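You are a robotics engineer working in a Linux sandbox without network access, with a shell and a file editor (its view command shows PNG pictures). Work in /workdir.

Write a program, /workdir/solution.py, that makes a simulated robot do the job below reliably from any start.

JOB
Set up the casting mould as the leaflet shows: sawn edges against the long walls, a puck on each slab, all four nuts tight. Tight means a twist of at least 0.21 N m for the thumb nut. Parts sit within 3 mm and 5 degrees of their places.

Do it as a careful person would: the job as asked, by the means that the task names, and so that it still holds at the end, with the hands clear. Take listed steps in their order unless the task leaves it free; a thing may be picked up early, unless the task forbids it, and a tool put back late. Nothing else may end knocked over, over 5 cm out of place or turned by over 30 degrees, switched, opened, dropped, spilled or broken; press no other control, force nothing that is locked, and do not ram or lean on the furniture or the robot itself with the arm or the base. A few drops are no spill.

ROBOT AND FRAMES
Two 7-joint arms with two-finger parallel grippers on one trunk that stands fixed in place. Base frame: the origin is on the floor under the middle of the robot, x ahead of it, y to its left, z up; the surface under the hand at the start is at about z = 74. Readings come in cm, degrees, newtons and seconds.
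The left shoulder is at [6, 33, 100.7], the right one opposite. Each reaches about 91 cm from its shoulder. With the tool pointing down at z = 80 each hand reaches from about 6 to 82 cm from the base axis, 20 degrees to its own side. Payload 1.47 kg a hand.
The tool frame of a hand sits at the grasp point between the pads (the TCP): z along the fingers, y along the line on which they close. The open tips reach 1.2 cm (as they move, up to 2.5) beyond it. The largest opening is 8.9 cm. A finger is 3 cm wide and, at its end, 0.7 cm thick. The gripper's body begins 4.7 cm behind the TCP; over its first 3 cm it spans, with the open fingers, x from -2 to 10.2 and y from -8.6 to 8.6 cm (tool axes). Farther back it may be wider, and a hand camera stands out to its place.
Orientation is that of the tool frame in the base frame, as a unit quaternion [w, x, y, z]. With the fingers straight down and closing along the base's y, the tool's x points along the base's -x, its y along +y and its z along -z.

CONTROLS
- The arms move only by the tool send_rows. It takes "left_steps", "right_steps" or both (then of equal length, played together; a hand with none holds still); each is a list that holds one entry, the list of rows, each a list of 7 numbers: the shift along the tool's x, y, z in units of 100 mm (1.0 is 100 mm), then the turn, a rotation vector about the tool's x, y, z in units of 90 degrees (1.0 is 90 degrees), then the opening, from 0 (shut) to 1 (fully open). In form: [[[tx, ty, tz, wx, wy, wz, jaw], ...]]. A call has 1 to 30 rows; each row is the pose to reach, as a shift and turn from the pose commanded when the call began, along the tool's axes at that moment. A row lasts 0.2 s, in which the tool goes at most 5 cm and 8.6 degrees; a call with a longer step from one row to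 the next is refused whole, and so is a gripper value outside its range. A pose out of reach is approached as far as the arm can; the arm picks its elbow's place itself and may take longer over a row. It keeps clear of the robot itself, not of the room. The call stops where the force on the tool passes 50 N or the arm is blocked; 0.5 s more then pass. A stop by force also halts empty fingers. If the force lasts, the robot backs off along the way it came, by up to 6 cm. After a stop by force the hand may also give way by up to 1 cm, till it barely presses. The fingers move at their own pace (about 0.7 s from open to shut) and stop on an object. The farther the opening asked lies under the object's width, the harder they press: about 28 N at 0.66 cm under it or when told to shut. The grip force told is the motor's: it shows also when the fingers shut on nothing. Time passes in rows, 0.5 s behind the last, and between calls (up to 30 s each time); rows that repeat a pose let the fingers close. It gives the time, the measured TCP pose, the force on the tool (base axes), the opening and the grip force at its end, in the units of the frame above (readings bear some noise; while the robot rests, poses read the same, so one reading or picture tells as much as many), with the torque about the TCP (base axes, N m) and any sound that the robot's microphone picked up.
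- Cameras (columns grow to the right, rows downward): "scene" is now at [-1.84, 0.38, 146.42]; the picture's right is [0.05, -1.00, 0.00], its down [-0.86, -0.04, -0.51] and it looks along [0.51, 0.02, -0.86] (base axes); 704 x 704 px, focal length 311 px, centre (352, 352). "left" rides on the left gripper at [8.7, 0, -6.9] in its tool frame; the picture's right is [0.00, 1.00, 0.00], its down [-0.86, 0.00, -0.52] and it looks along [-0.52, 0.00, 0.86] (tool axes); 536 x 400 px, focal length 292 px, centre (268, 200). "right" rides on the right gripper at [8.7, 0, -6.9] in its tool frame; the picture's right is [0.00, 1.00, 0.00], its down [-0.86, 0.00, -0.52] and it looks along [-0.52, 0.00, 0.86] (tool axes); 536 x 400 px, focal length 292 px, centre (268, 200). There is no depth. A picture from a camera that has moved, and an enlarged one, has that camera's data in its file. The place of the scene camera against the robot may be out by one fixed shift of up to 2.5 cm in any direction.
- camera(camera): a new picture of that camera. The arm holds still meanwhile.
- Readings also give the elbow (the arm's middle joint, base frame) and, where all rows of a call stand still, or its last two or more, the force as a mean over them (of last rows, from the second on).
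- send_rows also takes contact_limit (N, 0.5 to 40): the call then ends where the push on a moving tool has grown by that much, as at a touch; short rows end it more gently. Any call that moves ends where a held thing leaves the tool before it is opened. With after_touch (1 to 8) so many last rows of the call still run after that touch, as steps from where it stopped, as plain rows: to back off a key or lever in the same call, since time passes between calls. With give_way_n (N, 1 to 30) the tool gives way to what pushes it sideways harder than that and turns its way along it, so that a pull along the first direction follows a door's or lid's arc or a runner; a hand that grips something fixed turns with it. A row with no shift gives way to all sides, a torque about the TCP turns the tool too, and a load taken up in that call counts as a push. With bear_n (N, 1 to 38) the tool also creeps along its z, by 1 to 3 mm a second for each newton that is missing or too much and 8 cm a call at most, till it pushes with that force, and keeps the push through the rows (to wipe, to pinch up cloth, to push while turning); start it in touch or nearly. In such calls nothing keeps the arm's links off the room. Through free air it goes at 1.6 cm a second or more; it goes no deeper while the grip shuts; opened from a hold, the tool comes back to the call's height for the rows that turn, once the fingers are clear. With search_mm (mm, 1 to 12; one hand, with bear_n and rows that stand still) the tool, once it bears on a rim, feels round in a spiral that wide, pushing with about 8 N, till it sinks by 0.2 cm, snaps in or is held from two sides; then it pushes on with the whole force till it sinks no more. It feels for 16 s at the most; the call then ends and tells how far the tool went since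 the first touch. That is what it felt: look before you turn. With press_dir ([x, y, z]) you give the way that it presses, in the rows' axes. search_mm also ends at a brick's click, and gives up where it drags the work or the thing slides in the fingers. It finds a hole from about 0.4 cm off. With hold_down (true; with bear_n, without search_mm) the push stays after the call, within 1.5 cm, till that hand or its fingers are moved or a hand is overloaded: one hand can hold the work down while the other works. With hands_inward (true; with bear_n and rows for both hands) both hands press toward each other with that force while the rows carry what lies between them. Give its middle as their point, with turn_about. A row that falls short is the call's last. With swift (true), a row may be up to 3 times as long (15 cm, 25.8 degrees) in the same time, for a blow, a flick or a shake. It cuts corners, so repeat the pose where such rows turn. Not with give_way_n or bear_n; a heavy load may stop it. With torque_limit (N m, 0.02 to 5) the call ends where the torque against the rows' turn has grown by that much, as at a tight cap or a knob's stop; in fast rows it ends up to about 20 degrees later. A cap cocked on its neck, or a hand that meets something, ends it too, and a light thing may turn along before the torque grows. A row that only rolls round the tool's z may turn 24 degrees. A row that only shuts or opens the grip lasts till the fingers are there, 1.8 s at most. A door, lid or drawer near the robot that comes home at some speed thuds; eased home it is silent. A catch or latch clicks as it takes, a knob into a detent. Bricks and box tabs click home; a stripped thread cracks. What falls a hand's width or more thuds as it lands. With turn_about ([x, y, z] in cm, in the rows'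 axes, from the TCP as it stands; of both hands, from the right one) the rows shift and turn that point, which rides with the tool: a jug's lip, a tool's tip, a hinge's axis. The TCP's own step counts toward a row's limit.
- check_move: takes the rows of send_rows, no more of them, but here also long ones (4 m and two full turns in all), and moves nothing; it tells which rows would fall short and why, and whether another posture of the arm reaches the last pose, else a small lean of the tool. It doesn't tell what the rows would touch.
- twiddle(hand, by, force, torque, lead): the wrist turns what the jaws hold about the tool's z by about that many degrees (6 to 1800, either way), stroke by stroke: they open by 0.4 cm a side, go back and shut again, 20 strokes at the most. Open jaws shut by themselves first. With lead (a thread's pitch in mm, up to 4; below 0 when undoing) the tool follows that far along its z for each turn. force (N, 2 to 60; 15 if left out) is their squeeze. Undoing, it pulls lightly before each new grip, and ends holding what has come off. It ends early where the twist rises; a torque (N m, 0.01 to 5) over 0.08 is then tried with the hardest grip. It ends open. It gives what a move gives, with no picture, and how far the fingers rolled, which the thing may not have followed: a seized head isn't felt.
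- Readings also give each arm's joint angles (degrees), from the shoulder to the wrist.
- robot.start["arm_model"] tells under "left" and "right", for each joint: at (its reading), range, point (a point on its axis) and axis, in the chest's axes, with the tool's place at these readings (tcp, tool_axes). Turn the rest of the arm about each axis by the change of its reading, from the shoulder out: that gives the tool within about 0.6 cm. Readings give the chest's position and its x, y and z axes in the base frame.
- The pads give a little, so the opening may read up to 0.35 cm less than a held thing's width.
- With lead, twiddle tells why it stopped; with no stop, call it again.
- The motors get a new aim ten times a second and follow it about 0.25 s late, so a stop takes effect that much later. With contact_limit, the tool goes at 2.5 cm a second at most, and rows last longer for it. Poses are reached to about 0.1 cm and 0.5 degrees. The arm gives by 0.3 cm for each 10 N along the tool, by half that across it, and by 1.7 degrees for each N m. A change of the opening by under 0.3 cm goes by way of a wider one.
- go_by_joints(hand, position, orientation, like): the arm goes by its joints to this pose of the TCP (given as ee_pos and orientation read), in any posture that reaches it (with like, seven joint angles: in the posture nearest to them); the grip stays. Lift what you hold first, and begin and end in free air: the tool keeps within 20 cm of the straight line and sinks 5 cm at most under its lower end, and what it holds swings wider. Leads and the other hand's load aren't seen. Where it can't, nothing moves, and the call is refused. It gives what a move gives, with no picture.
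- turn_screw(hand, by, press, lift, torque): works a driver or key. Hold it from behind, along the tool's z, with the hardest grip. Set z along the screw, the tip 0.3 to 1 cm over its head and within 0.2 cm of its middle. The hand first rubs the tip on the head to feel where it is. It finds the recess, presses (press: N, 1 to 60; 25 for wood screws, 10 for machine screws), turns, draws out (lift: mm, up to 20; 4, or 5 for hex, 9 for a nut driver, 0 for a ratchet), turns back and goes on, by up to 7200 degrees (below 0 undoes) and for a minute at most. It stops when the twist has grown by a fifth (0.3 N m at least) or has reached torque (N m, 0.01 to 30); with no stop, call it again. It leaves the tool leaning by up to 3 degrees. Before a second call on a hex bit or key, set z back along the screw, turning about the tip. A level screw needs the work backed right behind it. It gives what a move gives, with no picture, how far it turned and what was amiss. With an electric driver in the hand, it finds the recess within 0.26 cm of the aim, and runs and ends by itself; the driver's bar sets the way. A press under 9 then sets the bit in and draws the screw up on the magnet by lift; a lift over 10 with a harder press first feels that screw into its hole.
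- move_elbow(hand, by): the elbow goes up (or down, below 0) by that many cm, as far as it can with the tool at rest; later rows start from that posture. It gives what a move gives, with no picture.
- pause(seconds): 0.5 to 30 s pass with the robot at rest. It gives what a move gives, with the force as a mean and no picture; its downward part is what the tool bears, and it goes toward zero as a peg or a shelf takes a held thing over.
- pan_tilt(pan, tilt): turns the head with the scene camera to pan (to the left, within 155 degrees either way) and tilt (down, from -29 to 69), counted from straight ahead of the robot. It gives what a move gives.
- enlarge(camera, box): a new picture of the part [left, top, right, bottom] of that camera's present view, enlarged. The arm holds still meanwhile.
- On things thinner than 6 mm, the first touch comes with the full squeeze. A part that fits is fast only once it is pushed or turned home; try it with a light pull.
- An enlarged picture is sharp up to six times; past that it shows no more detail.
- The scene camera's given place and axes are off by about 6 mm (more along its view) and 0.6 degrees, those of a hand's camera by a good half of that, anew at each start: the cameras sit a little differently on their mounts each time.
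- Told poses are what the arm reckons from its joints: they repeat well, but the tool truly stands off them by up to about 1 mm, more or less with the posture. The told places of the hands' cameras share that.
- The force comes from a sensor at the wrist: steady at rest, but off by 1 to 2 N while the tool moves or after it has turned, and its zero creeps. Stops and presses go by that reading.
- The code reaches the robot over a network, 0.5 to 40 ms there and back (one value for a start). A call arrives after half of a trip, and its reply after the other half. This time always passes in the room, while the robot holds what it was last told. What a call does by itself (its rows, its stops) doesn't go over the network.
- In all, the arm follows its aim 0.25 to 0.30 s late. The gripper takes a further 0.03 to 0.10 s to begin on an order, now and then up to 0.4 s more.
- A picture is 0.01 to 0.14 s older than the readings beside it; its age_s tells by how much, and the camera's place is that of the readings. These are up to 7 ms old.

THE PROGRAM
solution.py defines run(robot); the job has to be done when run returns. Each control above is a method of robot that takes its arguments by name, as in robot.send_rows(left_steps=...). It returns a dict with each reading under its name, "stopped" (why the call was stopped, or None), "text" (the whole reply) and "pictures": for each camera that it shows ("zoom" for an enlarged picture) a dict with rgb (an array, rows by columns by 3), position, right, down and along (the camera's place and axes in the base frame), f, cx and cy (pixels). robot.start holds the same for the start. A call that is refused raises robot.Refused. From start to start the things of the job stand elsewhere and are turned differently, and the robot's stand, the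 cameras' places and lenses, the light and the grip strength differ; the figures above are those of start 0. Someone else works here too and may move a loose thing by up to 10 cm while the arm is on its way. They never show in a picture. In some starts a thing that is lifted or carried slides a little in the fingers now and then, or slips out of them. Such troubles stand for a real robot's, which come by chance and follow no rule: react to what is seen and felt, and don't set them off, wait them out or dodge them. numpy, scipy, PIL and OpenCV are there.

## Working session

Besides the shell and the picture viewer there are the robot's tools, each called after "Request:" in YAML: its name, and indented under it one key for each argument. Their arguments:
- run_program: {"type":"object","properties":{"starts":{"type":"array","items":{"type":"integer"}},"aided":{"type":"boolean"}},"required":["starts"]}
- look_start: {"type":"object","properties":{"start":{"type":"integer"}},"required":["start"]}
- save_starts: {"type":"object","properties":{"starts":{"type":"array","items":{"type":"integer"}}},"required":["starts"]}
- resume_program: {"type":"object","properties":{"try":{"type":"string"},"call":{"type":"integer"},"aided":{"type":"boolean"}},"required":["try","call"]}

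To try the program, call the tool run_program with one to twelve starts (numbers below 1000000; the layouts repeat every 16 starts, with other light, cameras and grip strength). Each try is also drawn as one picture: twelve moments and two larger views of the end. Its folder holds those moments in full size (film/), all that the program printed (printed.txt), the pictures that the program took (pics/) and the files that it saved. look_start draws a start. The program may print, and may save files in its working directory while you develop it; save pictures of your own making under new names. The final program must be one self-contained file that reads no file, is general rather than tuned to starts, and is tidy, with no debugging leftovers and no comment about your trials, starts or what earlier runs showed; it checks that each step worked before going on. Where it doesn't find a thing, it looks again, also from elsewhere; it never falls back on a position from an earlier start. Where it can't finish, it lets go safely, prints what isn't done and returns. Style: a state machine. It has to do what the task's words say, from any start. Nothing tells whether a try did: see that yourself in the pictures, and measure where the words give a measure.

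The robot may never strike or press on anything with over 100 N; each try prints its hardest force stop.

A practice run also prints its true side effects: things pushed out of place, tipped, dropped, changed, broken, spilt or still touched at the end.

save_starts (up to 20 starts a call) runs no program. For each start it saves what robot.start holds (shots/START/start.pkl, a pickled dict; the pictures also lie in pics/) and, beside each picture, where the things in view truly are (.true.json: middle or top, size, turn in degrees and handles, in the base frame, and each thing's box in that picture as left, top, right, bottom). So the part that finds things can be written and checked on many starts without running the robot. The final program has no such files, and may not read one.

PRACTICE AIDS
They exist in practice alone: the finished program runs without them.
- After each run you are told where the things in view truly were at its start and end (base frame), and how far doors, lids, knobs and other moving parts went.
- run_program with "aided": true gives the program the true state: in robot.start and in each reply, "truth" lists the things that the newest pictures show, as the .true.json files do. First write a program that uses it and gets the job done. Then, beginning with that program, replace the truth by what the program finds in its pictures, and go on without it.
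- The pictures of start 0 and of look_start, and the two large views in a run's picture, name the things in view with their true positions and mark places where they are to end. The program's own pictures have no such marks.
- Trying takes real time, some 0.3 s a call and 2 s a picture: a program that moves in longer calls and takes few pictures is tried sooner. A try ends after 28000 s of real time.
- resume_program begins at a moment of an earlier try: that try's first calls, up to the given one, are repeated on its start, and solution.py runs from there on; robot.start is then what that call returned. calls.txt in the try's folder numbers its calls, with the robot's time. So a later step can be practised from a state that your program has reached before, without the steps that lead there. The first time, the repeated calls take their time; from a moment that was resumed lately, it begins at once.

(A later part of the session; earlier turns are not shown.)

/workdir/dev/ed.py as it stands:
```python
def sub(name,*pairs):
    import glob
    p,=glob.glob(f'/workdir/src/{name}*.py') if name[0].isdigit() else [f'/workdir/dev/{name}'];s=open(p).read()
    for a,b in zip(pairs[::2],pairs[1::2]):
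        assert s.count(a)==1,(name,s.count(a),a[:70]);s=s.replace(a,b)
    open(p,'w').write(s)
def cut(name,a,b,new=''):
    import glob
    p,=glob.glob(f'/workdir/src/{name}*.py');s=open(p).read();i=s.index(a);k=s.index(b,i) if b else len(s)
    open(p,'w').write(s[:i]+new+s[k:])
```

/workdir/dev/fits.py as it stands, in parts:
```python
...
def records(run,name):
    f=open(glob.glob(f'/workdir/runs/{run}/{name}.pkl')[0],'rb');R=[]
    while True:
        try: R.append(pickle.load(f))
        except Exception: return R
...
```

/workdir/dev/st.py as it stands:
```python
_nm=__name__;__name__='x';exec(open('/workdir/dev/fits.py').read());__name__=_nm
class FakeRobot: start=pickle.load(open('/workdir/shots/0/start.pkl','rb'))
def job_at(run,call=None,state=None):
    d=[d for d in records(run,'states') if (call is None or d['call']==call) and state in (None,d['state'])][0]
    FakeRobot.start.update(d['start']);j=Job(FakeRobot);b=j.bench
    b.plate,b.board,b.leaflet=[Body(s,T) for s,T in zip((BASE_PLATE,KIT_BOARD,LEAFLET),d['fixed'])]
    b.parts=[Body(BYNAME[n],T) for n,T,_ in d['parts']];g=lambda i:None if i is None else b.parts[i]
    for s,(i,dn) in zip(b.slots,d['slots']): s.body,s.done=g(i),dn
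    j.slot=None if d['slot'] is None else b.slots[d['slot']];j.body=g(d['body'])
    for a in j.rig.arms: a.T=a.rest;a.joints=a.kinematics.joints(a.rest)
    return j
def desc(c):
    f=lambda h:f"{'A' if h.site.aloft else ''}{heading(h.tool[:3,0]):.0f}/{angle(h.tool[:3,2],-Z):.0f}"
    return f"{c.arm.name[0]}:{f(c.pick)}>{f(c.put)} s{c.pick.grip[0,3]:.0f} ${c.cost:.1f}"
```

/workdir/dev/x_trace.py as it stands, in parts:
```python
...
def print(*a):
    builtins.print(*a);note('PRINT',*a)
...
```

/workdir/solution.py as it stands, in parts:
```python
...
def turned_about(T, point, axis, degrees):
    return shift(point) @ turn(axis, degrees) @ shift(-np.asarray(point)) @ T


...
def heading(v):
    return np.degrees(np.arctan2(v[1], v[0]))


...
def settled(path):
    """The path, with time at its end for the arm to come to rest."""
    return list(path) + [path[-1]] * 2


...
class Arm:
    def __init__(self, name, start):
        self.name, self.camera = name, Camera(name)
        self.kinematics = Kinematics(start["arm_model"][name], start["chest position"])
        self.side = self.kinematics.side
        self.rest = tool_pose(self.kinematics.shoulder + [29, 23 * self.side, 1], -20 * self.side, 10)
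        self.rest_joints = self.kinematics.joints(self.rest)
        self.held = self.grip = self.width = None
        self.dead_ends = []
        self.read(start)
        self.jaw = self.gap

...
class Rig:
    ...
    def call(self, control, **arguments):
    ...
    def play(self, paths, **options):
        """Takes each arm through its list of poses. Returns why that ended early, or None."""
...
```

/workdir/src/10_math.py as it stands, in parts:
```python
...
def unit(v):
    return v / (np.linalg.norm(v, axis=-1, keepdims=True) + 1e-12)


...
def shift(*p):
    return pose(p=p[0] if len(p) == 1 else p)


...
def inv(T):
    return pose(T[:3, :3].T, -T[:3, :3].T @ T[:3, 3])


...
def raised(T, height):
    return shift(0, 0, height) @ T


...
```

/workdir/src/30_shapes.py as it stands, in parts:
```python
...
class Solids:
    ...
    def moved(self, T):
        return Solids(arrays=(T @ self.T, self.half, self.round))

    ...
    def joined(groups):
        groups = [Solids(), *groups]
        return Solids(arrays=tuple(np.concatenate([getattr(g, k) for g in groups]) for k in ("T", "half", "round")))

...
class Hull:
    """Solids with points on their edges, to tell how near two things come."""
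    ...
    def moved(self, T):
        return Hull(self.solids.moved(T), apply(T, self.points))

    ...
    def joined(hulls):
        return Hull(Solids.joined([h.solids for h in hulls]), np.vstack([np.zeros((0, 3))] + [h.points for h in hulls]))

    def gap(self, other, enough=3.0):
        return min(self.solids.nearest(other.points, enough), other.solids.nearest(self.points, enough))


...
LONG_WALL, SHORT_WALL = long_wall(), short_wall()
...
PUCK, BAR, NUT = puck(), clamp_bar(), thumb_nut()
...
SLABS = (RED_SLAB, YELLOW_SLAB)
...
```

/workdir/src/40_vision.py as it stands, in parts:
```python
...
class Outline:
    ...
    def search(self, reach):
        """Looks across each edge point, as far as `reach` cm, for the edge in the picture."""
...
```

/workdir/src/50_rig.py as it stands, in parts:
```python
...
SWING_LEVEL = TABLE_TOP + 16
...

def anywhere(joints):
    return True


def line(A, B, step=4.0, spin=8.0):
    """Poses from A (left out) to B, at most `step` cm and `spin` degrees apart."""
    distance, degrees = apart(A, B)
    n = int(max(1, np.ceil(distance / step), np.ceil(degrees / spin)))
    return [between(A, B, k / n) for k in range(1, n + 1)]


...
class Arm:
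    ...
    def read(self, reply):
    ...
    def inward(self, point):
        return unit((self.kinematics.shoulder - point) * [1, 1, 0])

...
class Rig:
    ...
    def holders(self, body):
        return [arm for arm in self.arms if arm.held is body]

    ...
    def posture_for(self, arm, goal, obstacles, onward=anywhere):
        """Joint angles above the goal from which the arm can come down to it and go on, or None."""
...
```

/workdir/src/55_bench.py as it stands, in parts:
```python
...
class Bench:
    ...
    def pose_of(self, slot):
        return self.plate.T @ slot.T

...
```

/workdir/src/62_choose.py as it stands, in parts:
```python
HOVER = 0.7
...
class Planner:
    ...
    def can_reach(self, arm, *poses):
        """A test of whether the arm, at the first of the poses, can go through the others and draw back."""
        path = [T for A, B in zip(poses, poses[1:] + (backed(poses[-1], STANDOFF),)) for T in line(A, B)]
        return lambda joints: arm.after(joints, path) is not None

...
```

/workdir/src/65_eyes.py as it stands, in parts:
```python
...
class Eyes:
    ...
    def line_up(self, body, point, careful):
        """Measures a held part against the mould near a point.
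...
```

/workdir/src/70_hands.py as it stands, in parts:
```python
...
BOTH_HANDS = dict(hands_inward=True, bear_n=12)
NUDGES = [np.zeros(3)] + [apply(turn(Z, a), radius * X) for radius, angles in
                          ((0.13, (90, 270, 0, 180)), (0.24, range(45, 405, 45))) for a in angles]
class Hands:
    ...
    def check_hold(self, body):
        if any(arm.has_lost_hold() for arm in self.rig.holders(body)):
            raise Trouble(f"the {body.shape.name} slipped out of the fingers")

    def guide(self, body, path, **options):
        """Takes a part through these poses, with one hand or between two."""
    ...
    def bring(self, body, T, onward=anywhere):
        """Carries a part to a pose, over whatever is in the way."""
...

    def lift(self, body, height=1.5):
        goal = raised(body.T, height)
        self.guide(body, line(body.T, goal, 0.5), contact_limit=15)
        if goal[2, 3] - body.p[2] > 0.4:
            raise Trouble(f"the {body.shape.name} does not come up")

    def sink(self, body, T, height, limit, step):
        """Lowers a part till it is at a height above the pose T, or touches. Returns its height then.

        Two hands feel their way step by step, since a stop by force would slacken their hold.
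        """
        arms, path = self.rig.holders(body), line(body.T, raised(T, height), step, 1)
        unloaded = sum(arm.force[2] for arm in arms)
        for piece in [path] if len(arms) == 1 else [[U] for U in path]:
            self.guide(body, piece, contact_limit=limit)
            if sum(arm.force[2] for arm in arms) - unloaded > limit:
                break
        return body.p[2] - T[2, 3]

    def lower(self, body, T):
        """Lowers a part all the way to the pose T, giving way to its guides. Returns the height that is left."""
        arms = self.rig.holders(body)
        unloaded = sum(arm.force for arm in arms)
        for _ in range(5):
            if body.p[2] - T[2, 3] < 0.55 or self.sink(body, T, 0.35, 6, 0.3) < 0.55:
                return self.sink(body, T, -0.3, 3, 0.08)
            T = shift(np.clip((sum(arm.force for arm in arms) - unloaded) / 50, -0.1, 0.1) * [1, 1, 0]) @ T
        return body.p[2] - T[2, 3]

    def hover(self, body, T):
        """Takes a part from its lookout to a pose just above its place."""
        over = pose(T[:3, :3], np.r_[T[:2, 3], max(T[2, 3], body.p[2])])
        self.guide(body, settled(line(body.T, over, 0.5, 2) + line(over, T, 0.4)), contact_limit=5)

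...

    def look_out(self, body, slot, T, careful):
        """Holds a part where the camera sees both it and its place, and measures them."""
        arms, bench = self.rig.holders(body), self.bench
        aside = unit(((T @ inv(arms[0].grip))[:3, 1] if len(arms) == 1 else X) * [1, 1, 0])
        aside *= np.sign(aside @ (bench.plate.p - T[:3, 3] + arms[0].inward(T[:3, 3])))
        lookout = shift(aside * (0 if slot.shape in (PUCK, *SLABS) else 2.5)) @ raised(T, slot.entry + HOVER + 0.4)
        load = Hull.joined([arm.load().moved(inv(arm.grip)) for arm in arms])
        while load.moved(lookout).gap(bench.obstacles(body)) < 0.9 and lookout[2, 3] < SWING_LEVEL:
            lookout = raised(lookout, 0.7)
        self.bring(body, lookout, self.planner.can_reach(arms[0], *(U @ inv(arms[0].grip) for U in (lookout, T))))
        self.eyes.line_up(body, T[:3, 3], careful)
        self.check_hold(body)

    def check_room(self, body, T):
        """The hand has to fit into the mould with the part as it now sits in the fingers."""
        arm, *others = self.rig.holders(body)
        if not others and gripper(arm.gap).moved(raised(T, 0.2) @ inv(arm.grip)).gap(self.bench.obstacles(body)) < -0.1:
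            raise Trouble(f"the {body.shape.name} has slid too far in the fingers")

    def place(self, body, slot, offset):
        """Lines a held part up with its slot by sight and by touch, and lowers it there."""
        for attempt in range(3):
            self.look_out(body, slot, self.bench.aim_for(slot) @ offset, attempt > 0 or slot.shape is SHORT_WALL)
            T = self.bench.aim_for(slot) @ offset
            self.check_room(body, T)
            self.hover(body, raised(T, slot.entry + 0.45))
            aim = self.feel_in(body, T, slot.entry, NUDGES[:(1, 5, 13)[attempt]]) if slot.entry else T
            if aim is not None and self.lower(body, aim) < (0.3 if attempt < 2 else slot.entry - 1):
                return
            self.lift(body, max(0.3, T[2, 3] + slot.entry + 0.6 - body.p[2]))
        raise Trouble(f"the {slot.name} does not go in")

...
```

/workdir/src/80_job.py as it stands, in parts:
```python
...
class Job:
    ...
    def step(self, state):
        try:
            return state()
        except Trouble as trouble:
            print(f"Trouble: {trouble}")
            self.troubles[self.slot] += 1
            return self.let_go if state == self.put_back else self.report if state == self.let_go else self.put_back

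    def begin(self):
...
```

```bash
cd /workdir/dev && export OMP_NUM_THREADS=1 OPENBLAS_NUM_THREADS=1; cat > p60.py <<'E'
from ed import *
cut('70','    def lift(self, body, height=1.5):','    def sink(','''    def lift(self, body, height=1.5):
        """Lifts a part straight up, but not so hard that the plate could come along."""
        start = body.T
        self.guide(body, line(start, raised(start, height), 0.4), contact_limit=7)
        if body.p[2] - start[2, 3] < height - 0.4 or sum(arm.force[2] for arm in self.rig.holders(body)) < -7:
            self.guide(body, line(body.T, start, 0.3), contact_limit=12)
            raise Stuck(f"the {body.shape.name} does not come up")

''')
cut('70','    def lower(self, body, T):','    def hover(','''    def lower(self, body, T, pushes=(6, 6, 6)):
        """Lowers a part all the way to the pose T, giving way to its guides. Returns the height that is left."""
        arms = self.rig.holders(body)
        unloaded = sum(arm.force for arm in arms)
        for push in pushes:
            if body.p[2] - T[2, 3] < 0.55 or self.sink(body, T, 0.35, push, 0.3) < 0.55:
                return self.sink(body, T, -0.3, 3, 0.08)
            T = shift(np.clip((sum(arm.force for arm in arms) - unloaded) / 50, -0.1, 0.1) * [1, 1, 0]) @ T
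        return body.p[2] - T[2, 3]

''')
cut('70','    def look_out(self','    def check_room(','''    def look_out(self, body, slot, T, careful):
        """Holds a part where the camera sees both it and its place, and measures them."""
        arms, obstacles = self.rig.holders(body), self.bench.obstacles(body)
        arm, load = arms[0], Hull.joined([arm.load().moved(inv(arm.grip)) for arm in arms])
        aside = unit(((T @ inv(arm.grip))[:3, 1] if len(arms) == 1 else X) * [1, 1, 0])
        aside *= np.sign(aside @ (self.bench.plate.p - T[:3, 3] + arm.inward(T[:3, 3])))
        for distance in (0,) if slot.shape in (PUCK, *SLABS) else (2.5, -2.5, 0):
            lookout = shift(distance * aside) @ raised(T, slot.entry + HOVER + 0.4)
            while load.moved(lookout).gap(obstacles) < 0.9 and lookout[2, 3] < SWING_LEVEL:
                lookout = raised(lookout, 0.7)
            onward = self.planner.can_reach(arm, lookout @ inv(arm.grip), T @ inv(arm.grip))
            if len(arms) == 2 or self.rig.posture_for(arm, lookout @ inv(arm.grip), obstacles, onward) is not None:
                break
        self.bring(body, lookout, onward)
        self.eyes.line_up(body, T[:3, 3], careful)
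        self.check_hold(body)

''')
sub('70','''            if aim is not None and self.lower(body, aim) < (0.3 if attempt < 2 else slot.entry - 1):
                return
''','''            may_slide_home = attempt == 2 or slot.shape is LONG_WALL
            if aim is not None and self.lower(body, aim, PUSHES) < (slot.entry - 1.5 if may_slide_home else 0.3):
                return
''','''NUDGES = [''','''PUSHES = (6, 6, 6, 9, 9, 12, 15)
NUDGES = [''')
sub('50','''def anywhere(joints):''','''class Stuck(Trouble):
    """A held part can't be moved."""


def anywhere(joints):''')
sub('80','''            return self.let_go if state == self.put_back else self.report if state == self.let_go else self.put_back
''','''            if state == self.let_go:
                return self.report
            return self.let_go if state == self.put_back or isinstance(trouble, Stuck) else self.put_back
''')
E
python3 p60.py; cd ..; dev/sm 019_start50 600 1400; W=150 dev/tr 019_start50 1030 1062
```

```text
== 019_start50 m75w 91w 92w 91w 94w 94w 72w 75w 71w 65wv111 87w 85w
#640 1201s fltnut l:-135/30>-0/30 s-1 $0.8 87 m88 90 [tigh#657] m78 95 m92 93 m93 90 m95 90 m95 91
#766 1471s frtnut r:120/38>60/38 s-1 $0.8 95
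  !!#777 stopped in row 14 (right hand): the held thing left the tool; the [put_#777] [surv#783] m74w 90w 96w 96w 92w 93w 70w 75w 74w 53wv134 91w 68wv134 88w [drag#829]
#849 1651s frtnut r:-97/45>135/33 s-2 $6.3 70(0.4) [down] 81 88(0.6)
#869 1723s frtnut l:-135/30>0/30 s-1 $1.2 85 m86 85 [tigh#889] m74 94 m88 89 m87 87 m87 88 m89 85
#1051 2063s nltnut l:-1/0>30/0 s0 $0.2 88 m64v163 89 [tigh#1069] m70 90 m78 93 m78 91 m80 91
#1153 2284s nrtnut r:179/37>15/30 s-1 $0.9 87 m69v169 89 [tigh#1174] m76 93 m78 91 m78 93 m77 91 [revi#1247] m73w 90w 94w 95w 94w 93w 69wv174 76w 70w 58w(0.4)v174 63wv174 62wv174 89w 88w 88w 93w [push#1274]
  !!#1274 no hand can push the near right yellow slab home [put_#1274] [surv#1274] m76w 90w 94w 94w 91w 90w 70w 72w 72w 63wv181 69wv181 68wv181 91w 88w 92w 95w [push#1343]
  !!#1343 no hand can push the near right yellow slab home [put_#1343] [surv#1346] m78w 90w 93w 95w 92w 91w 70w 77w 70w 64wv202 67wv202 61wv202 87w 88w 89w 92w
#1030 2028s > l 2r p [77.65 1.74 85.01] f [-0.4 0.1 0.1] t [0. -0.03 0.02] gap 4.4 0.0
#1031 2031s > l 8r {'swift': True} p [77.24 0.66 85. ] f [-0.4 -0.3 0.4] t [0.03 0 0.02] gap 4.4 0.1
#1032 2032s > l 2r p [77.24 0.66 85.02] f [0.3 -0.4 0.3] t [-0.02 -0.03 -0.04] gap 3.16 8.6
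#1033 2036s > l 12r {'torque_limit': 0.17} p [77.68 1.78 84.93] f [-0.6 -1. 0.1] t [-0.01 0.01 0.03] gap 3.13 11.2
#1034 2038s > l 2r p [77.7 1.72 84.94] f [0. -0.3 0.1] t [0.03 0 0.01] gap 4.4 0.1
#1035 2040s > l 8r {'swift': True} p [77.13 0.57 84.99] f [-0.1 -0.1 -0.3] t [0.02 -0.03 0.01] gap 4.4 0.0
#1036 2042s > l 2r p [77.13 0.62 85.01] f [-1.1 1.3 0.2] t [0.03 -0.03 0.01] gap 3.16 9.0
#1037 2043s > l 12r {'torque_limit': 0.17} p [77.19 0.93 84.97] f [0.2 0.6 -0.1] t [0.05 -0.03 -0.03] gap 3.13 8.4 stopped in row 4 (left hand): the t
#1038 2044s > l 2r p [77.19 0.93 84.97] f [0.1 -0.1 -0.2] t [0.01 -0.01 0 ] gap 4.4 0.1
#1039 2046s > l 5r {'swift': True} p [77.2 0.62 85.03] f [-0.2 0 -0.2] t [0. -0.03 -0.01] gap 4.4 0.0
#1040 2047s > l 3r p [77.2 0.62 85.04] f [0. 0.1 0 ] t [-0.01 0 -0.01] gap 4.4 0.1
#1041 2048s > l 2r p [77.2 0.62 85.04] f [0. -0.1 0.1] t [-0.03 0.04 0.02] gap 3.16 27.3
#1042 2050s > l 3r p [77.19 0.66 85.04] f [1.3 0.1 0.2] t [0.11 0.02 0.13] gap 3.16 27.8
#1043 2051s > l 3r p [77.15 0.71 85.01] f [-0.6 0 0.3] t [0.17 0.06 0.07] gap 3.13 28.4
#1044 2052s > l 3r p [77.14 0.76 85.02] f [1.1 -0.3 0.3] t [0.26 0.03 0.04] gap 3.08 28.0
#1045 2053s > l 3r p [77.07 0.82 85.03] f [-0.2 -0.7 0 ] t [0.04 -0.18 0.05] gap 3.04 27.8
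#1046 2054s > l 3r p [77.07 0.87 85.03] f [1.1 -0.5 0.2] t [-0.06 0.01 0.19] gap 3.04 28.3
#1047 2056s > l 3r p [77.11 0.91 85.03] f [-5. 0.9 1.1] t [-0.15 0.14 0.39] gap 3.04 27.8
#1048 2058s > l 2r p [77.13 1. 84.93] f [0. -0.2 0.1] t [0.02 0.01 0.01] gap 4.35 0.2
#1049 2059s > l 2r p [77.12 1.01 84.93] f [0. -0.3 0 ] t [0.03 0 0.03] gap 4.88 0.0
#1050 2062s > l 10r p [72.82 1.11 90.47] f [-0.1 0 0. ] t [0. -0.01 0 ] gap 4.88 0.1
#1051 2063s > l 2r p [72.82 1.11 90.47] f [-0.1 -0.1 0 ] t [0.01 -0.02 0 ] gap 8.87 0.0
#1051 2063s STATE choose far right thumb nut wall 4302 cpu 218
#1051 2063s STATE approach near left thumb nut wall 4302 cpu 218 l:-1/0>30/0 s0 $0.2
#1052 2065s > l 4r p [72.81 1.09 91.92] f [-0.1 0 0.2] t [-0.01 0 0. ] gap 8.87 0.0
#1053 2067s > l go_by_joints {'hand': 'left'} p [46.83 32.73 91.16] f [0.4 -0.2 0.3] t [0.03 0.06 -0.01] gap 8.87 0.0
#1054 2069s > l 6r p [46.84 32.7 83.79] f [0. 0.1 0.1] t [-0.02 -0.02 -0.01] gap 8.87 0.0
#1055 2069s > view 162 left
#1055 2069s track thumb nut 1 v [162] 0.88 d [0.02 -0.08 0 0 -0.01 0 ]
#1055 2069s STATE pick near left thumb nut wall 4308 cpu 218
#1056 2071s > l 6r p [46.88 32.61 80.28] f [0.1 -0.1 -0.2] t [0.02 0 -0.01] gap 5.17 0.1
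#1057 2074s > l 12r L4.0 p [46.86 32.65 76.73] f [-0.3 0.2 -0.1] t [-0.02 -0.05 0 ] gap 5.17 0.0
#1058 2075s > l 2r p [46.84 32.66 76.72] f [-0.2 -0.1 0.2] t [0.01 -0.02 0 ] gap 3.13 27.6
#1059 2076s > l 3r L15 p [46.79 32.65 78.22] f [-0.1 0.4 -0.2] t [-0.06 -0.03 0 ] gap 3.13 28.0
#1059 2076s STATE deliver near left thumb nut wall 4318 cpu 218
#1059 2076s STATE start_nut near left thumb nut wall 4318 cpu 218
#1060 2081s > l 20r p [64.55 11.15 86.45] f [0. 0.2 -0.4] t [-0.03 -0.01 0 ] gap 3.13 27.9
#1061 2081s > view 163 left
#1061 2081s track base plate 18 v [163] 0.64 d [-0.03 -0.01 0 0 0 0.1 ]
#1061 2081s track thumb nut 1 v [163] 0.89 d [-0.02 0 0 0.06 0.57 0 ]
#1062 2085s > l 10r L5 p [63.42 13.37 85.85] f [0.5 0.2 -0.5] t [-0.04 0.08 0 ] gap 3.13 27.0
```

```bash
cd /workdir; grep -n "track.*\(slab\|puck\)" runs/019_start50/trace.txt | sed -E 's/ +/ /g; s/^[0-9]+://' | awk '{n=substr($1,2)+0; if(n>430 && n<1280)print}' | cut -c1-130 | sed -E 's/v \[([0-9]+)[^]]*\]/v\1/' | tail -32; W=250 dev/tr 019_start50 776 778; ls runs/019_start50 runs/019_start50/film | head -40 | tr '\n' ' '
```

```text
#434 829s track yellow slab 1 v84 0.89 d [-0.06 0.01 -0.01 -0. -0.01 0.07]
#438 835s track yellow slab 1 v85 0.84 d [-0.03 0.02 0.06 0.05 0.21 -0.21]
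#441 842s track yellow slab 1 v86 0.89 d [ 0.05 0.01 0.13 -0.67 -0.31 2.17]
#444 846s track yellow slab 1 v86 0.92 d [ 0.03 0.01 0.12 -1.08 0.02 1.7 ]
#453 863s track yellow slab 1 v88 0.76 d [ 0.03 0.02 -0.01 0. 0. 0.37]
#465 887s track yellow slab 1 v89 0.68 d [-0.05 0.02 -0.03 -0.06 0. -0.26]
#469 894s track puck 1 v90 0.90 d [ 0.1 -0. 0. -0. 0. -0. ]
#476 909s track puck 1 v91 0.88 d [-0.12 -0. 0.2 0. 0.66 0. ]
#482 919s track puck 1 v92 0.94 d [ 0.03 0. 0.01 0. -0. -0. ]
#488 930s track puck 1 v93 0.94 d [ 0.01 -0.02 0.01 -0. -0. 0. ]
#494 942s track puck 1 v94 0.73 d [-0.03 0. 0. -0.02 0.42 -0. ]
#500 952s track puck 1 v95 0.94 d [-0.01 0.02 0.01 0. -0. -0. ]
#506 964s track puck 1 v96 0.78 d [ 0.16 -0.06 -0.13 -1.24 3.25 0.4 ]
#513 981s track puck 1 v97 0.85 d [ 0.04 0.01 -0.1 0.21 0.51 0. ]
#519 991s track puck 1 v98 0.94 d [-0.02 0.04 0.01 -0. -0.01 -0. ]
#525 1003s track puck 1 v99 0.74 d [ 0.06 0.03 -0. 0. 0. 0. ]
#531 1014s track puck 1 v100 0.79 d [-0.21 -0.01 0.04 0.01 1.61 0. ]
#537 1024s track puck 1 v101 0.94 d [ 0.04 -0.03 0. 0. 0. -0. ]
#640 1201s track yellow slab 1 v111 0.72 d [ 0.03 0.02 -0.04 -0.21 -1.5 -0.01]
#640 1201s track red slab 1 v111 0.75 d [ 0.02 0.01 -0.04 -0.03 -1.19 -0.05]
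#640 1201s track red slab 1 v111 0.71 d [-0.03 0.02 -0.02 -0.47 1.51 -0.05]
#640 1201s track yellow slab 1 v111 0.65 d [-0.01 0.01 -0.01 0.46 1.45 -0.12]
#829 1583s track yellow slab 1 v134 0.70 d [ 0.02 -0. -0.03 0.1 -1.67 0.2 ]
#829 1583s track red slab 1 v134 0.75 d [ 0.03 -0.03 -0.04 0.11 -1.21 -0.15]
#829 1583s track red slab 1 v134 0.74 d [ 0. 0.03 -0.05 0.19 1.54 0.13]
#829 1583s track yellow slab 1 v134 0.53 d [ 0.02 -0.02 -0.02 0.46 1.45 0.4 ]
#1274 2543s track yellow slab 1 v174 0.69 d [ 0.03 -0.01 -0.03 -0.09 -1.77 0.05]
#1274 2543s track red slab 1 v174 0.76 d [ 0.01 0.01 -0.04 0.14 -1.26 0. ]
#1274 2543s track red slab 1 v174 0.70 d [ 0.01 0.01 -0.07 0.41 0.26 0.13]
#1274 2543s track yellow slab 1 v174 0.58 d [ 0.4 0. -0.04 0.53 2.24 0.58]
#776 1490s > r 3r L15 p [54.11 10.51 80.05] f [0. 0.2 -0.1] t [-0.04 -0.01 0.02] gap 3.04 27.9
#776 1490s STATE deliver far right thumb nut wall 2857 cpu 139
#776 1490s STATE start_nut far right thumb nut wall 2857 cpu 139
#777 1493s > r 16r p [73.46 2.15 86.59] f [-0.7 -0.3 -0.6] t [0.1 -0.09 -0.04] gap 0.0 22.6 stopped in row 14 (right hand): the held thing left the tool; the commanded pose is now the measured one
#777 1493s PRINT Trouble: stopped in row 14 (right hand): the held thing left the tool; the commanded pose is now the measured one
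#777 1493s STATE put_back far right thumb nut wall 2863 cpu 139
#778 1495s STATE let_go far right thumb nut wall 2865 cpu 139
runs/019_start50: calls.txt film film.png fits.pkl pics printed.txt solution.py states.pkl trace.txt views.pkl  runs/019_start50/film: 00_0s.png 01_47s.png 02_155s.png 03_246s.png 04_381s.png 05_749s.png 06_924s.png 07_1289s.png 08_1614s.png 09_1986s.png 10_2710s.png 11_2962s.png 
```

```bash
cd /workdir; W=130 dev/tr 019_start50 1062 1152 | grep -v "swift" | awk '{print}' | sed -E "s/\{'torque_limit': 0.17\}/TQ/; s/ > l//; s/ [0-9]+s / /" | cut -c1-105
```

```text
#1062 10r L5 p [63.42 13.37 85.85] f [0.5 0.2 -0.5] t [-0.04 0.08 0 ] gap 3.13 27.0
#1063 22r L3 p [63.36 13.37 85.14] f [-1.3 -0.5 0.2] t [0.04 -0.04 0 ] gap 3.13 27.9 stopped in row 13 (l
#1064 10r TQ p [63.36 13.38 85.12] f [-0.1 0.1 2.4] t [-0.01 -0.01 0.01] gap 3.13 27.5
#1065 10r L3 p [63.36 13.38 85.12] f [0.4 0.2 -0.2] t [-0.04 0.04 -0.03] gap 3.13 28.1 stopped in row 5 (
#1066 3r p [63.36 13.38 85.12] f [0.3 0.2 0.1] t [-0.03 0.03 -0.03] gap 3.13 28.1
#1067 2r p [63.35 13.38 85.12] f [0.1 0.3 0.2] t [-0.05 0.02 0 ] gap 4.2 0.1
#1068 10r p [63.42 13.34 92.14] f [0. 0.5 -0.2] t [-0.07 -0.01 0 ] gap 4.2 0.0
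#1069 2r p [63.42 13.34 92.13] f [0.1 0.4 0 ] t [-0.05 0.01 0 ] gap 8.87 0.0
#1069 STATE tighten near left thumb nut wall 4364 cpu 220
#1070 go_by_joints {'hand': 'left'} p [34.95 56.01 101.71] f [0.1 0.2 0.1] t [-0.04 0.02 0 ] gap 8.87 0.0
#1071 go_by_joints {'hand': 'left'} p [61.45 12.25 91.56] f [-0.1 0.3 0.2] t [-0.06 -0.01 -0.01] gap 8.87
#1072 6r p [61.44 12.26 91.47] f [0.1 0.4 0.2] t [-0.06 0.03 -0.01] gap 8.87 0.0
#1073 > view 164 left
#1073 track base plate 19 v [164] 0.70 d [0.02 -0.02 0 0 0. 0.12]
#1073 track thumb nut 1 v [164] 0.90 d [-0.02 -0.03 0 0.14 -0.2 0 ]
#1074 6r p [62.19 12.78 88.82] f [0.1 0.1 0 ] t [-0.02 0.01 0 ] gap 4.35 0.1
#1075 12r L4.0 p [63.06 13.21 85.54] f [0. 0.1 0.3] t [-0.01 0.01 0 ] gap 4.35 0.1
#1076 2r p [63.06 13.18 85.52] f [0.3 0 0.1] t [0.03 0.01 0 ] gap 3.13 8.5
#1077 25r TQ p [63.65 13.51 85.46] f [1.7 -3.6 -0.1] t [-0.16 0 0.03] gap 3.13 8.2
#1078 2r p [63.65 13.64 85.48] f [0.3 0.2 0 ] t [-0.05 0.03 0 ] gap 4.35 0.1
#1080 2r p [63.05 13.19 85.42] f [-0.2 -0.4 -0.3] t [0.06 -0.01 0.02] gap 3.13 7.9
#1081 25r TQ p [63.68 13.52 85.36] f [0.4 0.2 0.6] t [-0.02 0 -0.02] gap 3.13 8.4
#1082 2r p [63.68 13.52 85.36] f [0.1 0.4 0.5] t [-0.06 -0.01 0.01] gap 4.35 0.1
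#1084 2r p [62.99 13.17 85.35] f [0.3 -0.5 0.2] t [-0.02 0.01 -0.01] gap 3.13 8.1
#1085 25r TQ p [63.75 13.58 85.26] f [0.9 -3.4 0.1] t [-0.08 0.02 0.05] gap 3.13 8.2
#1086 2r p [63.8 13.63 85.23] f [0.1 0.2 0.3] t [-0.04 -0.01 0 ] gap 4.35 0.0
#1088 > view 165 left
#1088 track base plate 19 v [165] 0.78 d [-0.03 0.02 0 0 0 0 ]
#1088 track thumb nut 1 v [165] 0.93 d [0.02 -0.02 0.06 0.13 -0.01 0 ]
#1089 3r p [63. 13.23 85.28] f [0. 0 0.2] t [0. 0 0.] gap 4.35 0.0
#1090 2r p [63.03 13.21 85.3 ] f [2.1 0.1 0.1] t [-0.07 -0.06 0.02] gap 3.08 8.3
#1091 25r TQ p [63.65 13.52 85.22] f [-0.1 -0.1 0.2] t [-0.07 0.02 0.01] gap 3.08 7.8
#1092 2r p [63.65 13.52 85.22] f [0. 0.2 0.1] t [-0.05 -0.01 0 ] gap 4.32 0.0
#1094 2r p [62.98 13.18 85.27] f [1.3 -1.2 0.3] t [-0.05 0.08 -0.03] gap 3.08 8.6
#1095 25r TQ p [63.72 13.62 85.21] f [1.6 -3.7 0.2] t [-0.01 -0.09 0.04] gap 3.08 7.5
#1096 2r p [63.72 13.62 85.21] f [-0.2 0.1 0.1] t [-0.02 -0.05 0.01] gap 4.32 0.0
#1098 2r p [63.05 13.22 85.18] f [0.1 -1.5 0.3] t [0.05 -0.07 0.01] gap 3.04 8.1
#1099 25r TQ p [63.62 13.58 85.1 ] f [2.7 -1.3 -0.2] t [-0.08 0.03 0.03] gap 3.04 7.6
#1100 2r p [63.54 13.62 85.11] f [0.2 0.5 -0.1] t [-0.09 0.02 0.01] gap 4.4 0.1
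#1102 > view 166 left
#1102 track base plate 19 v [166] 0.78 d [-0.02 0.04 0 0 0. 0 ]
#1102 track thumb nut 1 v [166] 0.91 d [0.03 -0.04 0.02 0.32 0.03 0 ]
#1103 3r p [63. 13.19 85.12] f [0.2 0.2 -0.4] t [-0.03 0.01 -0.01] gap 4.4 0.0
#1104 2r p [63. 13.19 85.12] f [0.2 0.3 -0.2] t [-0.03 0.03 0.01] gap 3.04 5.9
#1105 25r TQ p [63.7 13.63 85.09] f [4.1 -4.7 0.2] t [-0.07 -0.07 0.05] gap 3.04 7.7
#1106 2r p [63.7 13.63 85.08] f [0.1 0 0.3] t [-0.01 0 0. ] gap 4.4 0.0
#1108 2r p [62.92 13.19 85.14] f [2.1 -2.2 0.3] t [-0.08 -0.05 -0.01] gap 3.04 5.8
#1109 25r TQ p [63.74 13.71 85.07] f [3.9 -4.2 1.3] t [-0.1 -0.01 0.05] gap 3.04 8.0
#1110 2r p [63.74 13.71 85.07] f [0. -0.1 -0.2] t [-0.01 -0.01 0 ] gap 4.32 0.1
#1112 2r p [62.99 13.27 84.99] f [1.5 -1.9 -0.4] t [-0.07 -0.06 -0.02] gap 3.04 5.3
#1113 25r TQ p [63.63 13.65 84.92] f [4.1 -4.6 0.5] t [-0.07 -0.07 0.03] gap 3.04 8.3
#1114 2r p [63.63 13.65 84.92] f [0.3 -0.4 0.1] t [0.04 0.03 -0.02] gap 4.4 0.0
#1116 > view 167 left
#1116 track base plate 19 v [167] 0.80 d [-0.06 0.06 0 0 0. -0.12]
#1116 track thumb nut 1 v [167] 0.91 d [0.01 -0.04 -0.02 0.4 -0.1 0 ]
#1117 3r p [62.95 13.23 84.97] f [0. -0.6 0.2] t [0.08 0.01 0.02] gap 4.4 0.1
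#1118 2r p [62.94 13.26 84.97] f [0.2 -0.6 0.3] t [0.12 0.03 0.05] gap 3.04 5.4
#1119 25r TQ p [63.64 13.68 84.92] f [1.3 -2.4 0 ] t [-0.15 -0.03 0.05] gap 3.04 8.0
#1120 2r p [63.63 13.77 84.93] f [0. 0.5 0.2] t [-0.08 -0.02 0.02] gap 4.32 0.0
#1122 2r p [62.93 13.24 84.83] f [0.3 -0.6 0.2] t [-0.01 -0.01 0 ] gap 3.04 5.2
#1123 25r TQ p [63.62 13.69 84.81] f [4.4 -2.2 0.2] t [-0.04 -0.08 0.06] gap 3.04 5.8
#1124 2r p [63.62 13.68 84.81] f [-0.1 0.2 -0.1] t [-0.05 -0.02 0.01] gap 4.32 0.1
#1126 2r p [62.91 13.28 84.77] f [1.8 -1.9 0 ] t [-0.04 -0.03 -0.01] gap 3.04 5.6
#1127 25r TQ p [63.05 14.06 84.75] f [-1. 1.1 0.2] t [0.02 -0.03 -0.03] gap 3.13 9.2 stopped in row 
#1128 2r p [63.06 13.96 84.78] f [-0.1 -0.1 0 ] t [0.02 -0.02 0 ] gap 4.35 0.1
#1130 3r p [62.92 13.33 84.78] f [-0.2 -0.3 -0.1] t [0.04 -0.03 0 ] gap 4.35 0.1
#1131 2r p [62.94 13.3 84.79] f [0.6 -0.9 -0.2] t [0. -0.01 0.01] gap 3.16 27.6
#1132 3r p [62.93 13.31 84.79] f [0.1 -1.1 0.1] t [0.19 0 0.13] gap 3.16 28.2
#1133 3r p [62.92 13.33 84.79] f [0. -0.4 0.2] t [0.24 0.04 0.13] gap 3.16 28.0
#1134 3r p [62.92 13.34 84.79] f [-1.4 0 0.6] t [0.15 -0.09 0.13] gap 3.16 27.5
#1135 3r p [62.93 13.36 84.8 ] f [1.7 -1.4 -0.3] t [-0.02 0.03 0.21] gap 3.16 27.8
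#1136 3r p [62.93 13.38 84.79] f [0.1 -0.4 -0.1] t [0.08 -0.06 0.23] gap 3.16 27.7
#1137 3r p [62.93 13.39 84.78] f [-0.2 -0.6 0.1] t [-0.01 -0.08 0.31] gap 3.16 27.8
#1138 3r p [62.94 13.41 84.77] f [3.6 -2. 0.1] t [0.02 -0.04 0.29] gap 3.16 27.9
#1139 3r p [62.94 13.42 84.75] f [2.6 -1.1 -0.2] t [0.04 -0.13 0.33] gap 3.2 28.0
#1140 3r p [62.94 13.42 84.74] f [3.3 -1.4 0 ] t [-0.03 -0.1 0.23] gap 3.2 28.4
#1141 3r p [62.96 13.44 84.71] f [4.1 -1.6 -0.1] t [0.07 -0.05 0.17] gap 3.2 28.0
#1142 3r p [62.96 13.48 84.7 ] f [5.2 -2.3 -0.2] t [0.02 -0.09 0.23] gap 3.2 27.9
#1143 3r p [62.96 13.49 84.68] f [4.3 -2.2 0 ] t [0.11 -0.01 0.21] gap 3.2 27.5
#1144 3r p [62.93 13.5 84.67] f [4.7 -1.9 -0.1] t [-0.04 -0.12 0.17] gap 3.16 28.0
#1145 3r p [62.9 13.5 84.66] f [2.4 -2.5 -0.3] t [0.2 0.05 0.02] gap 3.16 28.4
#1146 3r p [62.93 13.51 84.68] f [-0.1 -0.8 -2. ] t [-0.04 -0.05 0.12] gap 3.13 28.0
#1147 3r p [62.95 13.53 84.71] f [-2.7 0 -0.7] t [-0.03 0.05 0.04] gap 3.08 28.0
#1148 3r p [62.88 13.55 84.73] f [-0.4 -0.4 -4.1] t [-0.26 0.02 0.09] gap 3.04 27.8
#1149 3r p [62.92 13.56 84.74] f [-1.4 -0.7 -0.5] t [0.22 0.09 0.4 ] gap 3.04 27.6
#1150 2r p [62.93 13.57 84.71] f [0.2 -0.5 -0.1] t [0.07 0.02 0.02] gap 4.35 0.1
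#1151 2r p [62.91 13.57 84.78] f [-0.2 -0.4 0.1] t [0.06 -0.02 0.01] gap 4.85 0.1
#1152 10r p [61.09 13.98 91.5 ] f [-0.3 -0.6 0 ] t [0.08 -0.03 0.02] gap 4.85 0.1
```

```bash
cd /workdir; ls runs | sed 's/_start.*//' | uniq -c | tr '\n' ' '; echo; grep -il "twist\|tight" runs/*/printed.txt | head; python3 - <<'E'
import json,glob
f=glob.glob('/workdir/shots/0/pics/*scene.true.json')[0]
d=json.load(open(f));d=d if isinstance(d,list) else d.get('things',d)
print([t for t in d if 'nut' in str(t)][:1])
E
cat dev/x_onenut.py; tail -3 runs/019_start50/calls.txt | cut -c1-300; head -c 600 runs/019_start49/printed.txt
```

```text
      1 002       6 003       1 004       1 005       2 006       1 007      12 008       3 009       3 010       1 011       1 012       3 013       8 014       1 015       1 016      12 017       4 018      10 019 
runs/019_start49/printed.txt
runs/019_start51/printed.txt
runs/019_start52/printed.txt
runs/019_start53/printed.txt
runs/019_start59/printed.txt
runs/019_start60/printed.txt
runs/019_start61/printed.txt
[{'name': 'thumb nut', 'centre': [39.3, 24.9, 76.5], 'size': [3.2, 3.0, 2.2], 'yaw': 174.0, 'tilt': 0, 'foot_top_z': [75.4, 77.6], 'box': [261, 342, 275, 355]}]
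_tighten=Job.tighten
def tighten(self):
    p=self.bench.board.p
    if self.bench.slots.index(self.slot)-15==(round((p[0]-1)/5)+round((p[1]-2)/5))%4: return _tighten(self)
    self.slot.done=True
    return self.choose
Job.tighten=tighten
_review=Job.review
def review(self):
    _review(self);return self.report
Job.review=review
LIMIT=(4,3900)
1484 2960.5 s go_by_joints
1485 2962.2 s send_rows
1486 2962.2 s camera
The mould is set up and all four nuts are tight.
```

```bash
cd /workdir; cat > dev/cinch <<'E'
#!/usr/bin/env python3
# cinch RUN : torque z sequences of the cinches
import sys,re,glob
for f in sorted(glob.glob(f'/workdir/runs/{sys.argv[1]}/trace.txt')):
    st='';seq=[];print('==',f.split('/')[-2])
    for l in open(f):
        m=re.search(r'STATE (\w+)',l)
        if m: st=m.group(1)
        m=re.match(r'#(\d+) .*> [lr] (\d+)r (.*?)p \[.* f \[(.*?)\] t \[(.*?)\] gap (\S+) (\S+)',l)
        if m and st=='tighten':
            n,r,o,fo,t,g,sq=m.groups();fo=[float(x) for x in fo.split()];t=[float(x) for x in t.split()]
            if float(sq)>20: seq.append(f'{t[2]*100:.0f}'+('*' if (fo[0]**2+fo[1]**2)**.5>4 else ''));gs=(gs+[g]) if len(seq)>1 else [g]
            elif seq: print(' #'+n,gs[0],gs[-1],' '.join(seq));seq=[]
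E
chmod +x dev/cinch; dev/cinch '019_*'
```

```text
== 019_start48
== 019_start49
 #719 3.2 3.15 -2 13 10 5 6 -2 -3 15 15 16* 31 27 19 30 25 32 30 26 19
 #742 3.08 3.13 -4 27* 35
 #935 3.2 3.08 0 14 17 12 9 0 0 5 20 34 33 30 32 27 19 41
 #1032 3.13 3.04 -2 8 15 17 21 23 22 28 26 39
 #1157 3.08 3.08 1 6 6 8 9 18 21 13 14 25 32 33
== 019_start50
 #763 3.13 3.16 2 19 16 20 33 40
 #1048 3.16 3.04 2 13 7 4 5 19 39*
 #1150 3.16 3.04 1 13 13 13 21 23 31 29* 33 23 17* 23* 21* 17* 2 12 4 9 40
 #1244 3.04 3.04 -3 15 11 25 15 20 36
== 019_start51
 #725 3.16 3.08 2 13 3 22 15 14 33 25 28 31 32 30 34 39
 #908 3.16 3.16 5 20 32 31 31 35
 #1009 3.2 3.04 0 12 16 16 18 25 10 9 19 18 11 3 2 16 22 26 33 40
 #1139 3.08 3.12 1 7 10 16 14 18 19 23 29 27 39
== 019_start52
 #685 3.09 3.09 -1 4* 1* 5* 6 1* 2 -1* 3* 4* 6* 8 11* 9* 10*
 #706 3.15 3.04 2 17 22 10 7 14 21* 16 21 21* 25 27* 46
 #866 3.09 3.04 -2 8 13 16 29 23 35
 #946 3.09 3.09 -2 1 0 3 3 0 0 2 2 2 2 1 0 -1 2
 #973 3.13 3.13 2 3 0 3 1 3 2 4 1 1 3 2 1 1 1
 #996 3.15 3.15 -1 1 -2 3 2 0 2 2 -1 0 4 3 8 7 7
 #1021 3.19 3.04 3 8 13 18 18 17 14 14 16 20 13 17 14 15 12 24 39
 #1113 3.13 3.04 -2 12 18 24 24 27 18 28* 44
== 019_start53
 #649 3.07 3.04 1 2 -2 -1 -2 4 -1 0 4 3 1 -3 -2 -2 -5
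 #691 3.04 3.07 -1 20 19 29 21 23 29 32 21 38
 #889 3.17 3.14 10 18 15 19 21 5 7 10 6 13* 22 22 28 27 25 32 25 29 27 23*
 #923 3.04 3.07 -15 40
 #1020 3.07 3.07 1 10 10 14 8 22 27 20 26 15 29 25 42
 #1123 3.17 3.04 1 17 15 15 21 20 18 15 18 14* 9 -1 3 22 22 22 24 27
 #1136 3.07 3.07 -6 10 22 25 40
== 019_start56
== 019_start59
 #869 3.15 3.04 -1 14 12 9 14 17 31 24 35
 #1034 3.08 3.04 1 1 -1 3 1 2 -1 5 6 11 11 12 14 21 26 19
 #1067 3.15 3.04 -1 21 18 -1 1 19 21 32 38
 #1164 3.15 3.04 -5 13 16 19 23 5 36
 #1263 3.08 3.04 -4 10 10* 20 20 17 20 27 23* 26 27 24 29 30 28 43
== 019_start60
 #709 3.11 3.03 -5 5 18 27 24 12 27 29 35
 #837 3.07 3.07 1 14 13 21 20 22 28 39
 #930 3.03 3.03 2 14 14 29 27 10 32 14 39
 #1019 3.15 3.15 4 15 22 24 27 37
== 019_start61
 #549 3.08 3.04 3 13 15 17* 12 27* 28 42*
 #681 3.16 3.04 -4 10 17 19 21 20 16 10 13 14 9 10 16 16 4 15 26 32
 #788 3.2 3.04 0 17 14 15 12 10 5 4 35*
 #887 3.16 3.04 0 8 10 9 8 14 16 20 19 18 28 35 35 27 48
```

```bash
cd /workdir; W=130 dev/tr 019_start61 774 789 | sed -E "s/\{'torque_limit': 0.17\}/TQ/; s/ [0-9]+s / /" | cut -c1-125; cat dev/build.py | head -30; cd dev; cat > t52.py <<'E'
exec(open('st.py').read())
d=[d for d in records('019_start61','states') if 690<d['call']<800]
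for x in d:
    j=job_at('019_start61',x['call'],x['state']);print(x['call'],x['state'],j.slot.name,j.bench.pose_of(j.slot)[:3,3])
E
python3 t52.py
```

```text
#774 > l 2r p [57.98 18.16 84.77] f [1.6 -2.1 -0.2] t [-0.01 -0.07 0 ] gap 3.04 6.5
#775 > l 25r TQ p [58.58 19.1 84.72] f [1.1 -1.3 2.5] t [0.1 0.03 -0.1 ] gap 3.13 9.5 stopped in row 18 
#776 > l 2r p [58.55 19.13 84.71] f [0.1 0 2.6] t [0.13 0.04 -0.02] gap 4.35 0.0
#777 > l 11r {'swift': True} p [58.18 18.24 84.81] f [0.1 0.1 -0.1] t [-0.01 0.02 0.01] gap 4.35 0.0
#778 > l 3r p [58.17 18.23 84.8 ] f [0.1 0.2 0 ] t [-0.03 0.01 0 ] gap 4.35 0.0
#779 > l 2r p [58.15 18.26 84.8 ] f [-1.1 1.1 0.5] t [-0.08 -0.03 0 ] gap 3.2 27.8
#780 > l 3r p [58.15 18.28 84.8 ] f [-0.3 0 0. ] t [-0.09 -0.03 0.17] gap 3.2 27.0
#781 > l 3r p [58.16 18.29 84.78] f [-0.3 0.4 0 ] t [-0.15 -0.01 0.14] gap 3.2 28.0
#782 > l 3r p [58.19 18.34 84.74] f [0.6 0.9 -0.1] t [-0.19 -0.08 0.15] gap 3.16 28.0
#783 > l 3r p [58.15 18.34 84.73] f [2.7 0 -0.4] t [-0.17 -0.05 0.12] gap 3.16 27.5
#784 > l 3r p [58.15 18.34 84.71] f [0.1 0.7 0.2] t [-0.19 -0.01 0.1 ] gap 3.13 28.2
#785 > l 3r p [58.09 18.33 84.76] f [1.9 -1.3 -0.5] t [0.08 -0.01 0.05] gap 3.13 28.0
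#786 > l 3r p [58.05 18.35 84.75] f [0.6 -2.3 -0.2] t [0.14 -0.02 0.04] gap 3.08 27.6
#787 > l 3r p [58.06 18.36 84.76] f [-5.2 1.1 -0.1] t [0.12 0.08 0.35] gap 3.04 28.2
#788 > l 2r p [58.06 18.36 84.76] f [0. -0.5 -0.2] t [0.08 0.01 0.02] gap 4.35 0.0
#789 > l 2r p [58.06 18.36 84.76] f [0. -0.4 -0.2] t [0.07 0 0.02] gap 4.88 0.1
import sys,glob,pickle
# python3 dev/build.py final | [RUN:CALL] [extra files...]
a=sys.argv[1:];pre=[];D='/workdir/'
if a and ':' in a[0]:
    run,call=a.pop(0).split(':');f=open(glob.glob(f'{D}runs/{run}/states.pkl')[0],'rb')
    while True:
        d=pickle.load(f)
        if d['call']==int(call): break
    print('resume',d['state']);pre=['RESUME='+repr(pickle.dumps(d))]
files=[] if a==['final'] else [D+'dev/x_trace.py',D+'dev/x_job.py']+a
rd=lambda F:[open(f).read().strip('\n') for f in F]
s='\n\n\n'.join(rd(sorted(glob.glob(D+'src/[0-9]*.py')))+pre+rd(files))+'\n'
compile(s,'solution.py','exec')
open(D+'solution.py','w').write(s);print(len(s.split('\n')),'lines')
694 deliver near left thumb nut [58.536 18.288 82.777]
694 start_nut near left thumb nut [58.536 18.288 82.777]
715 tighten near left thumb nut [58.547 18.351 82.777]
791 choose near left thumb nut [58.483 18.423 82.777]
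791 approach near right thumb nut [58.471  5.923 82.776]
794 pick near right thumb nut [58.471  5.923 82.776]
798 deliver near right thumb nut [58.471  5.923 82.776]
798 start_nut near right thumb nut [58.471  5.923 82.776]
```

```bash
cd /workdir; python3 dev/build.py final; cat >> solution.py <<'E'


def run(robot):
    import pickle
    class R:
        start = dict(robot.start)
        Refused = robot.Refused
        def __getattr__(self, n): return getattr(robot, n)
    r = R()
    for k, v in MODEL.items(): r.start.setdefault(k, v)
    rig = Rig(r); arm = rig.left; arm.jaw = 0
    axis = np.array([58.483, 18.423, 82.777])
    def say(tag, look=True):
        s = f"{tag} f {np.round(arm.force,1)} t {arm.torque} gap {arm.gap} {arm.squeeze} h {heading(arm.T[:3,1]):.1f}"
        if look:
            t = rig.call('camera', camera='left')['truth']
            s += str([(x['yaw'], x['centre'][2]) for x in t if 'nut' in x['name'] and np.hypot(*(np.array(x['centre'])-axis)[:2]) < 2])
            if tag == 'first': print([x for x in t if 'nut' in x['name']][:1])
        print(s)
    say('first')
    for k in range(4):
        rep = rig.call('pause', seconds=0.5); say('pause', False)
    print(rep['text'][:600])
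    for k in range(8):
        rig.play({arm: settled([turned_about(arm.T, axis, Z, -1.5)])}); say('on')
    for k in range(24):
        rig.play({arm: settled([turned_about(arm.T, axis, Z, 4)])}); say('back')
E
python3 - <<'E'
import pickle
s=pickle.load(open('/workdir/shots/0/start.pkl','rb'))
import numpy as np
def plain(x):
    if isinstance(x,dict): return {k:plain(v) for k,v in x.items()}
    if isinstance(x,np.ndarray): return x.tolist()
    return x
open('/workdir/solution.py','a').write('\nMODEL='+repr({k:plain(s[k]) for k in ('arm_model','chest position')})+'\n')
E
python3 -c "import solution"
```

```text
2890 lines
```

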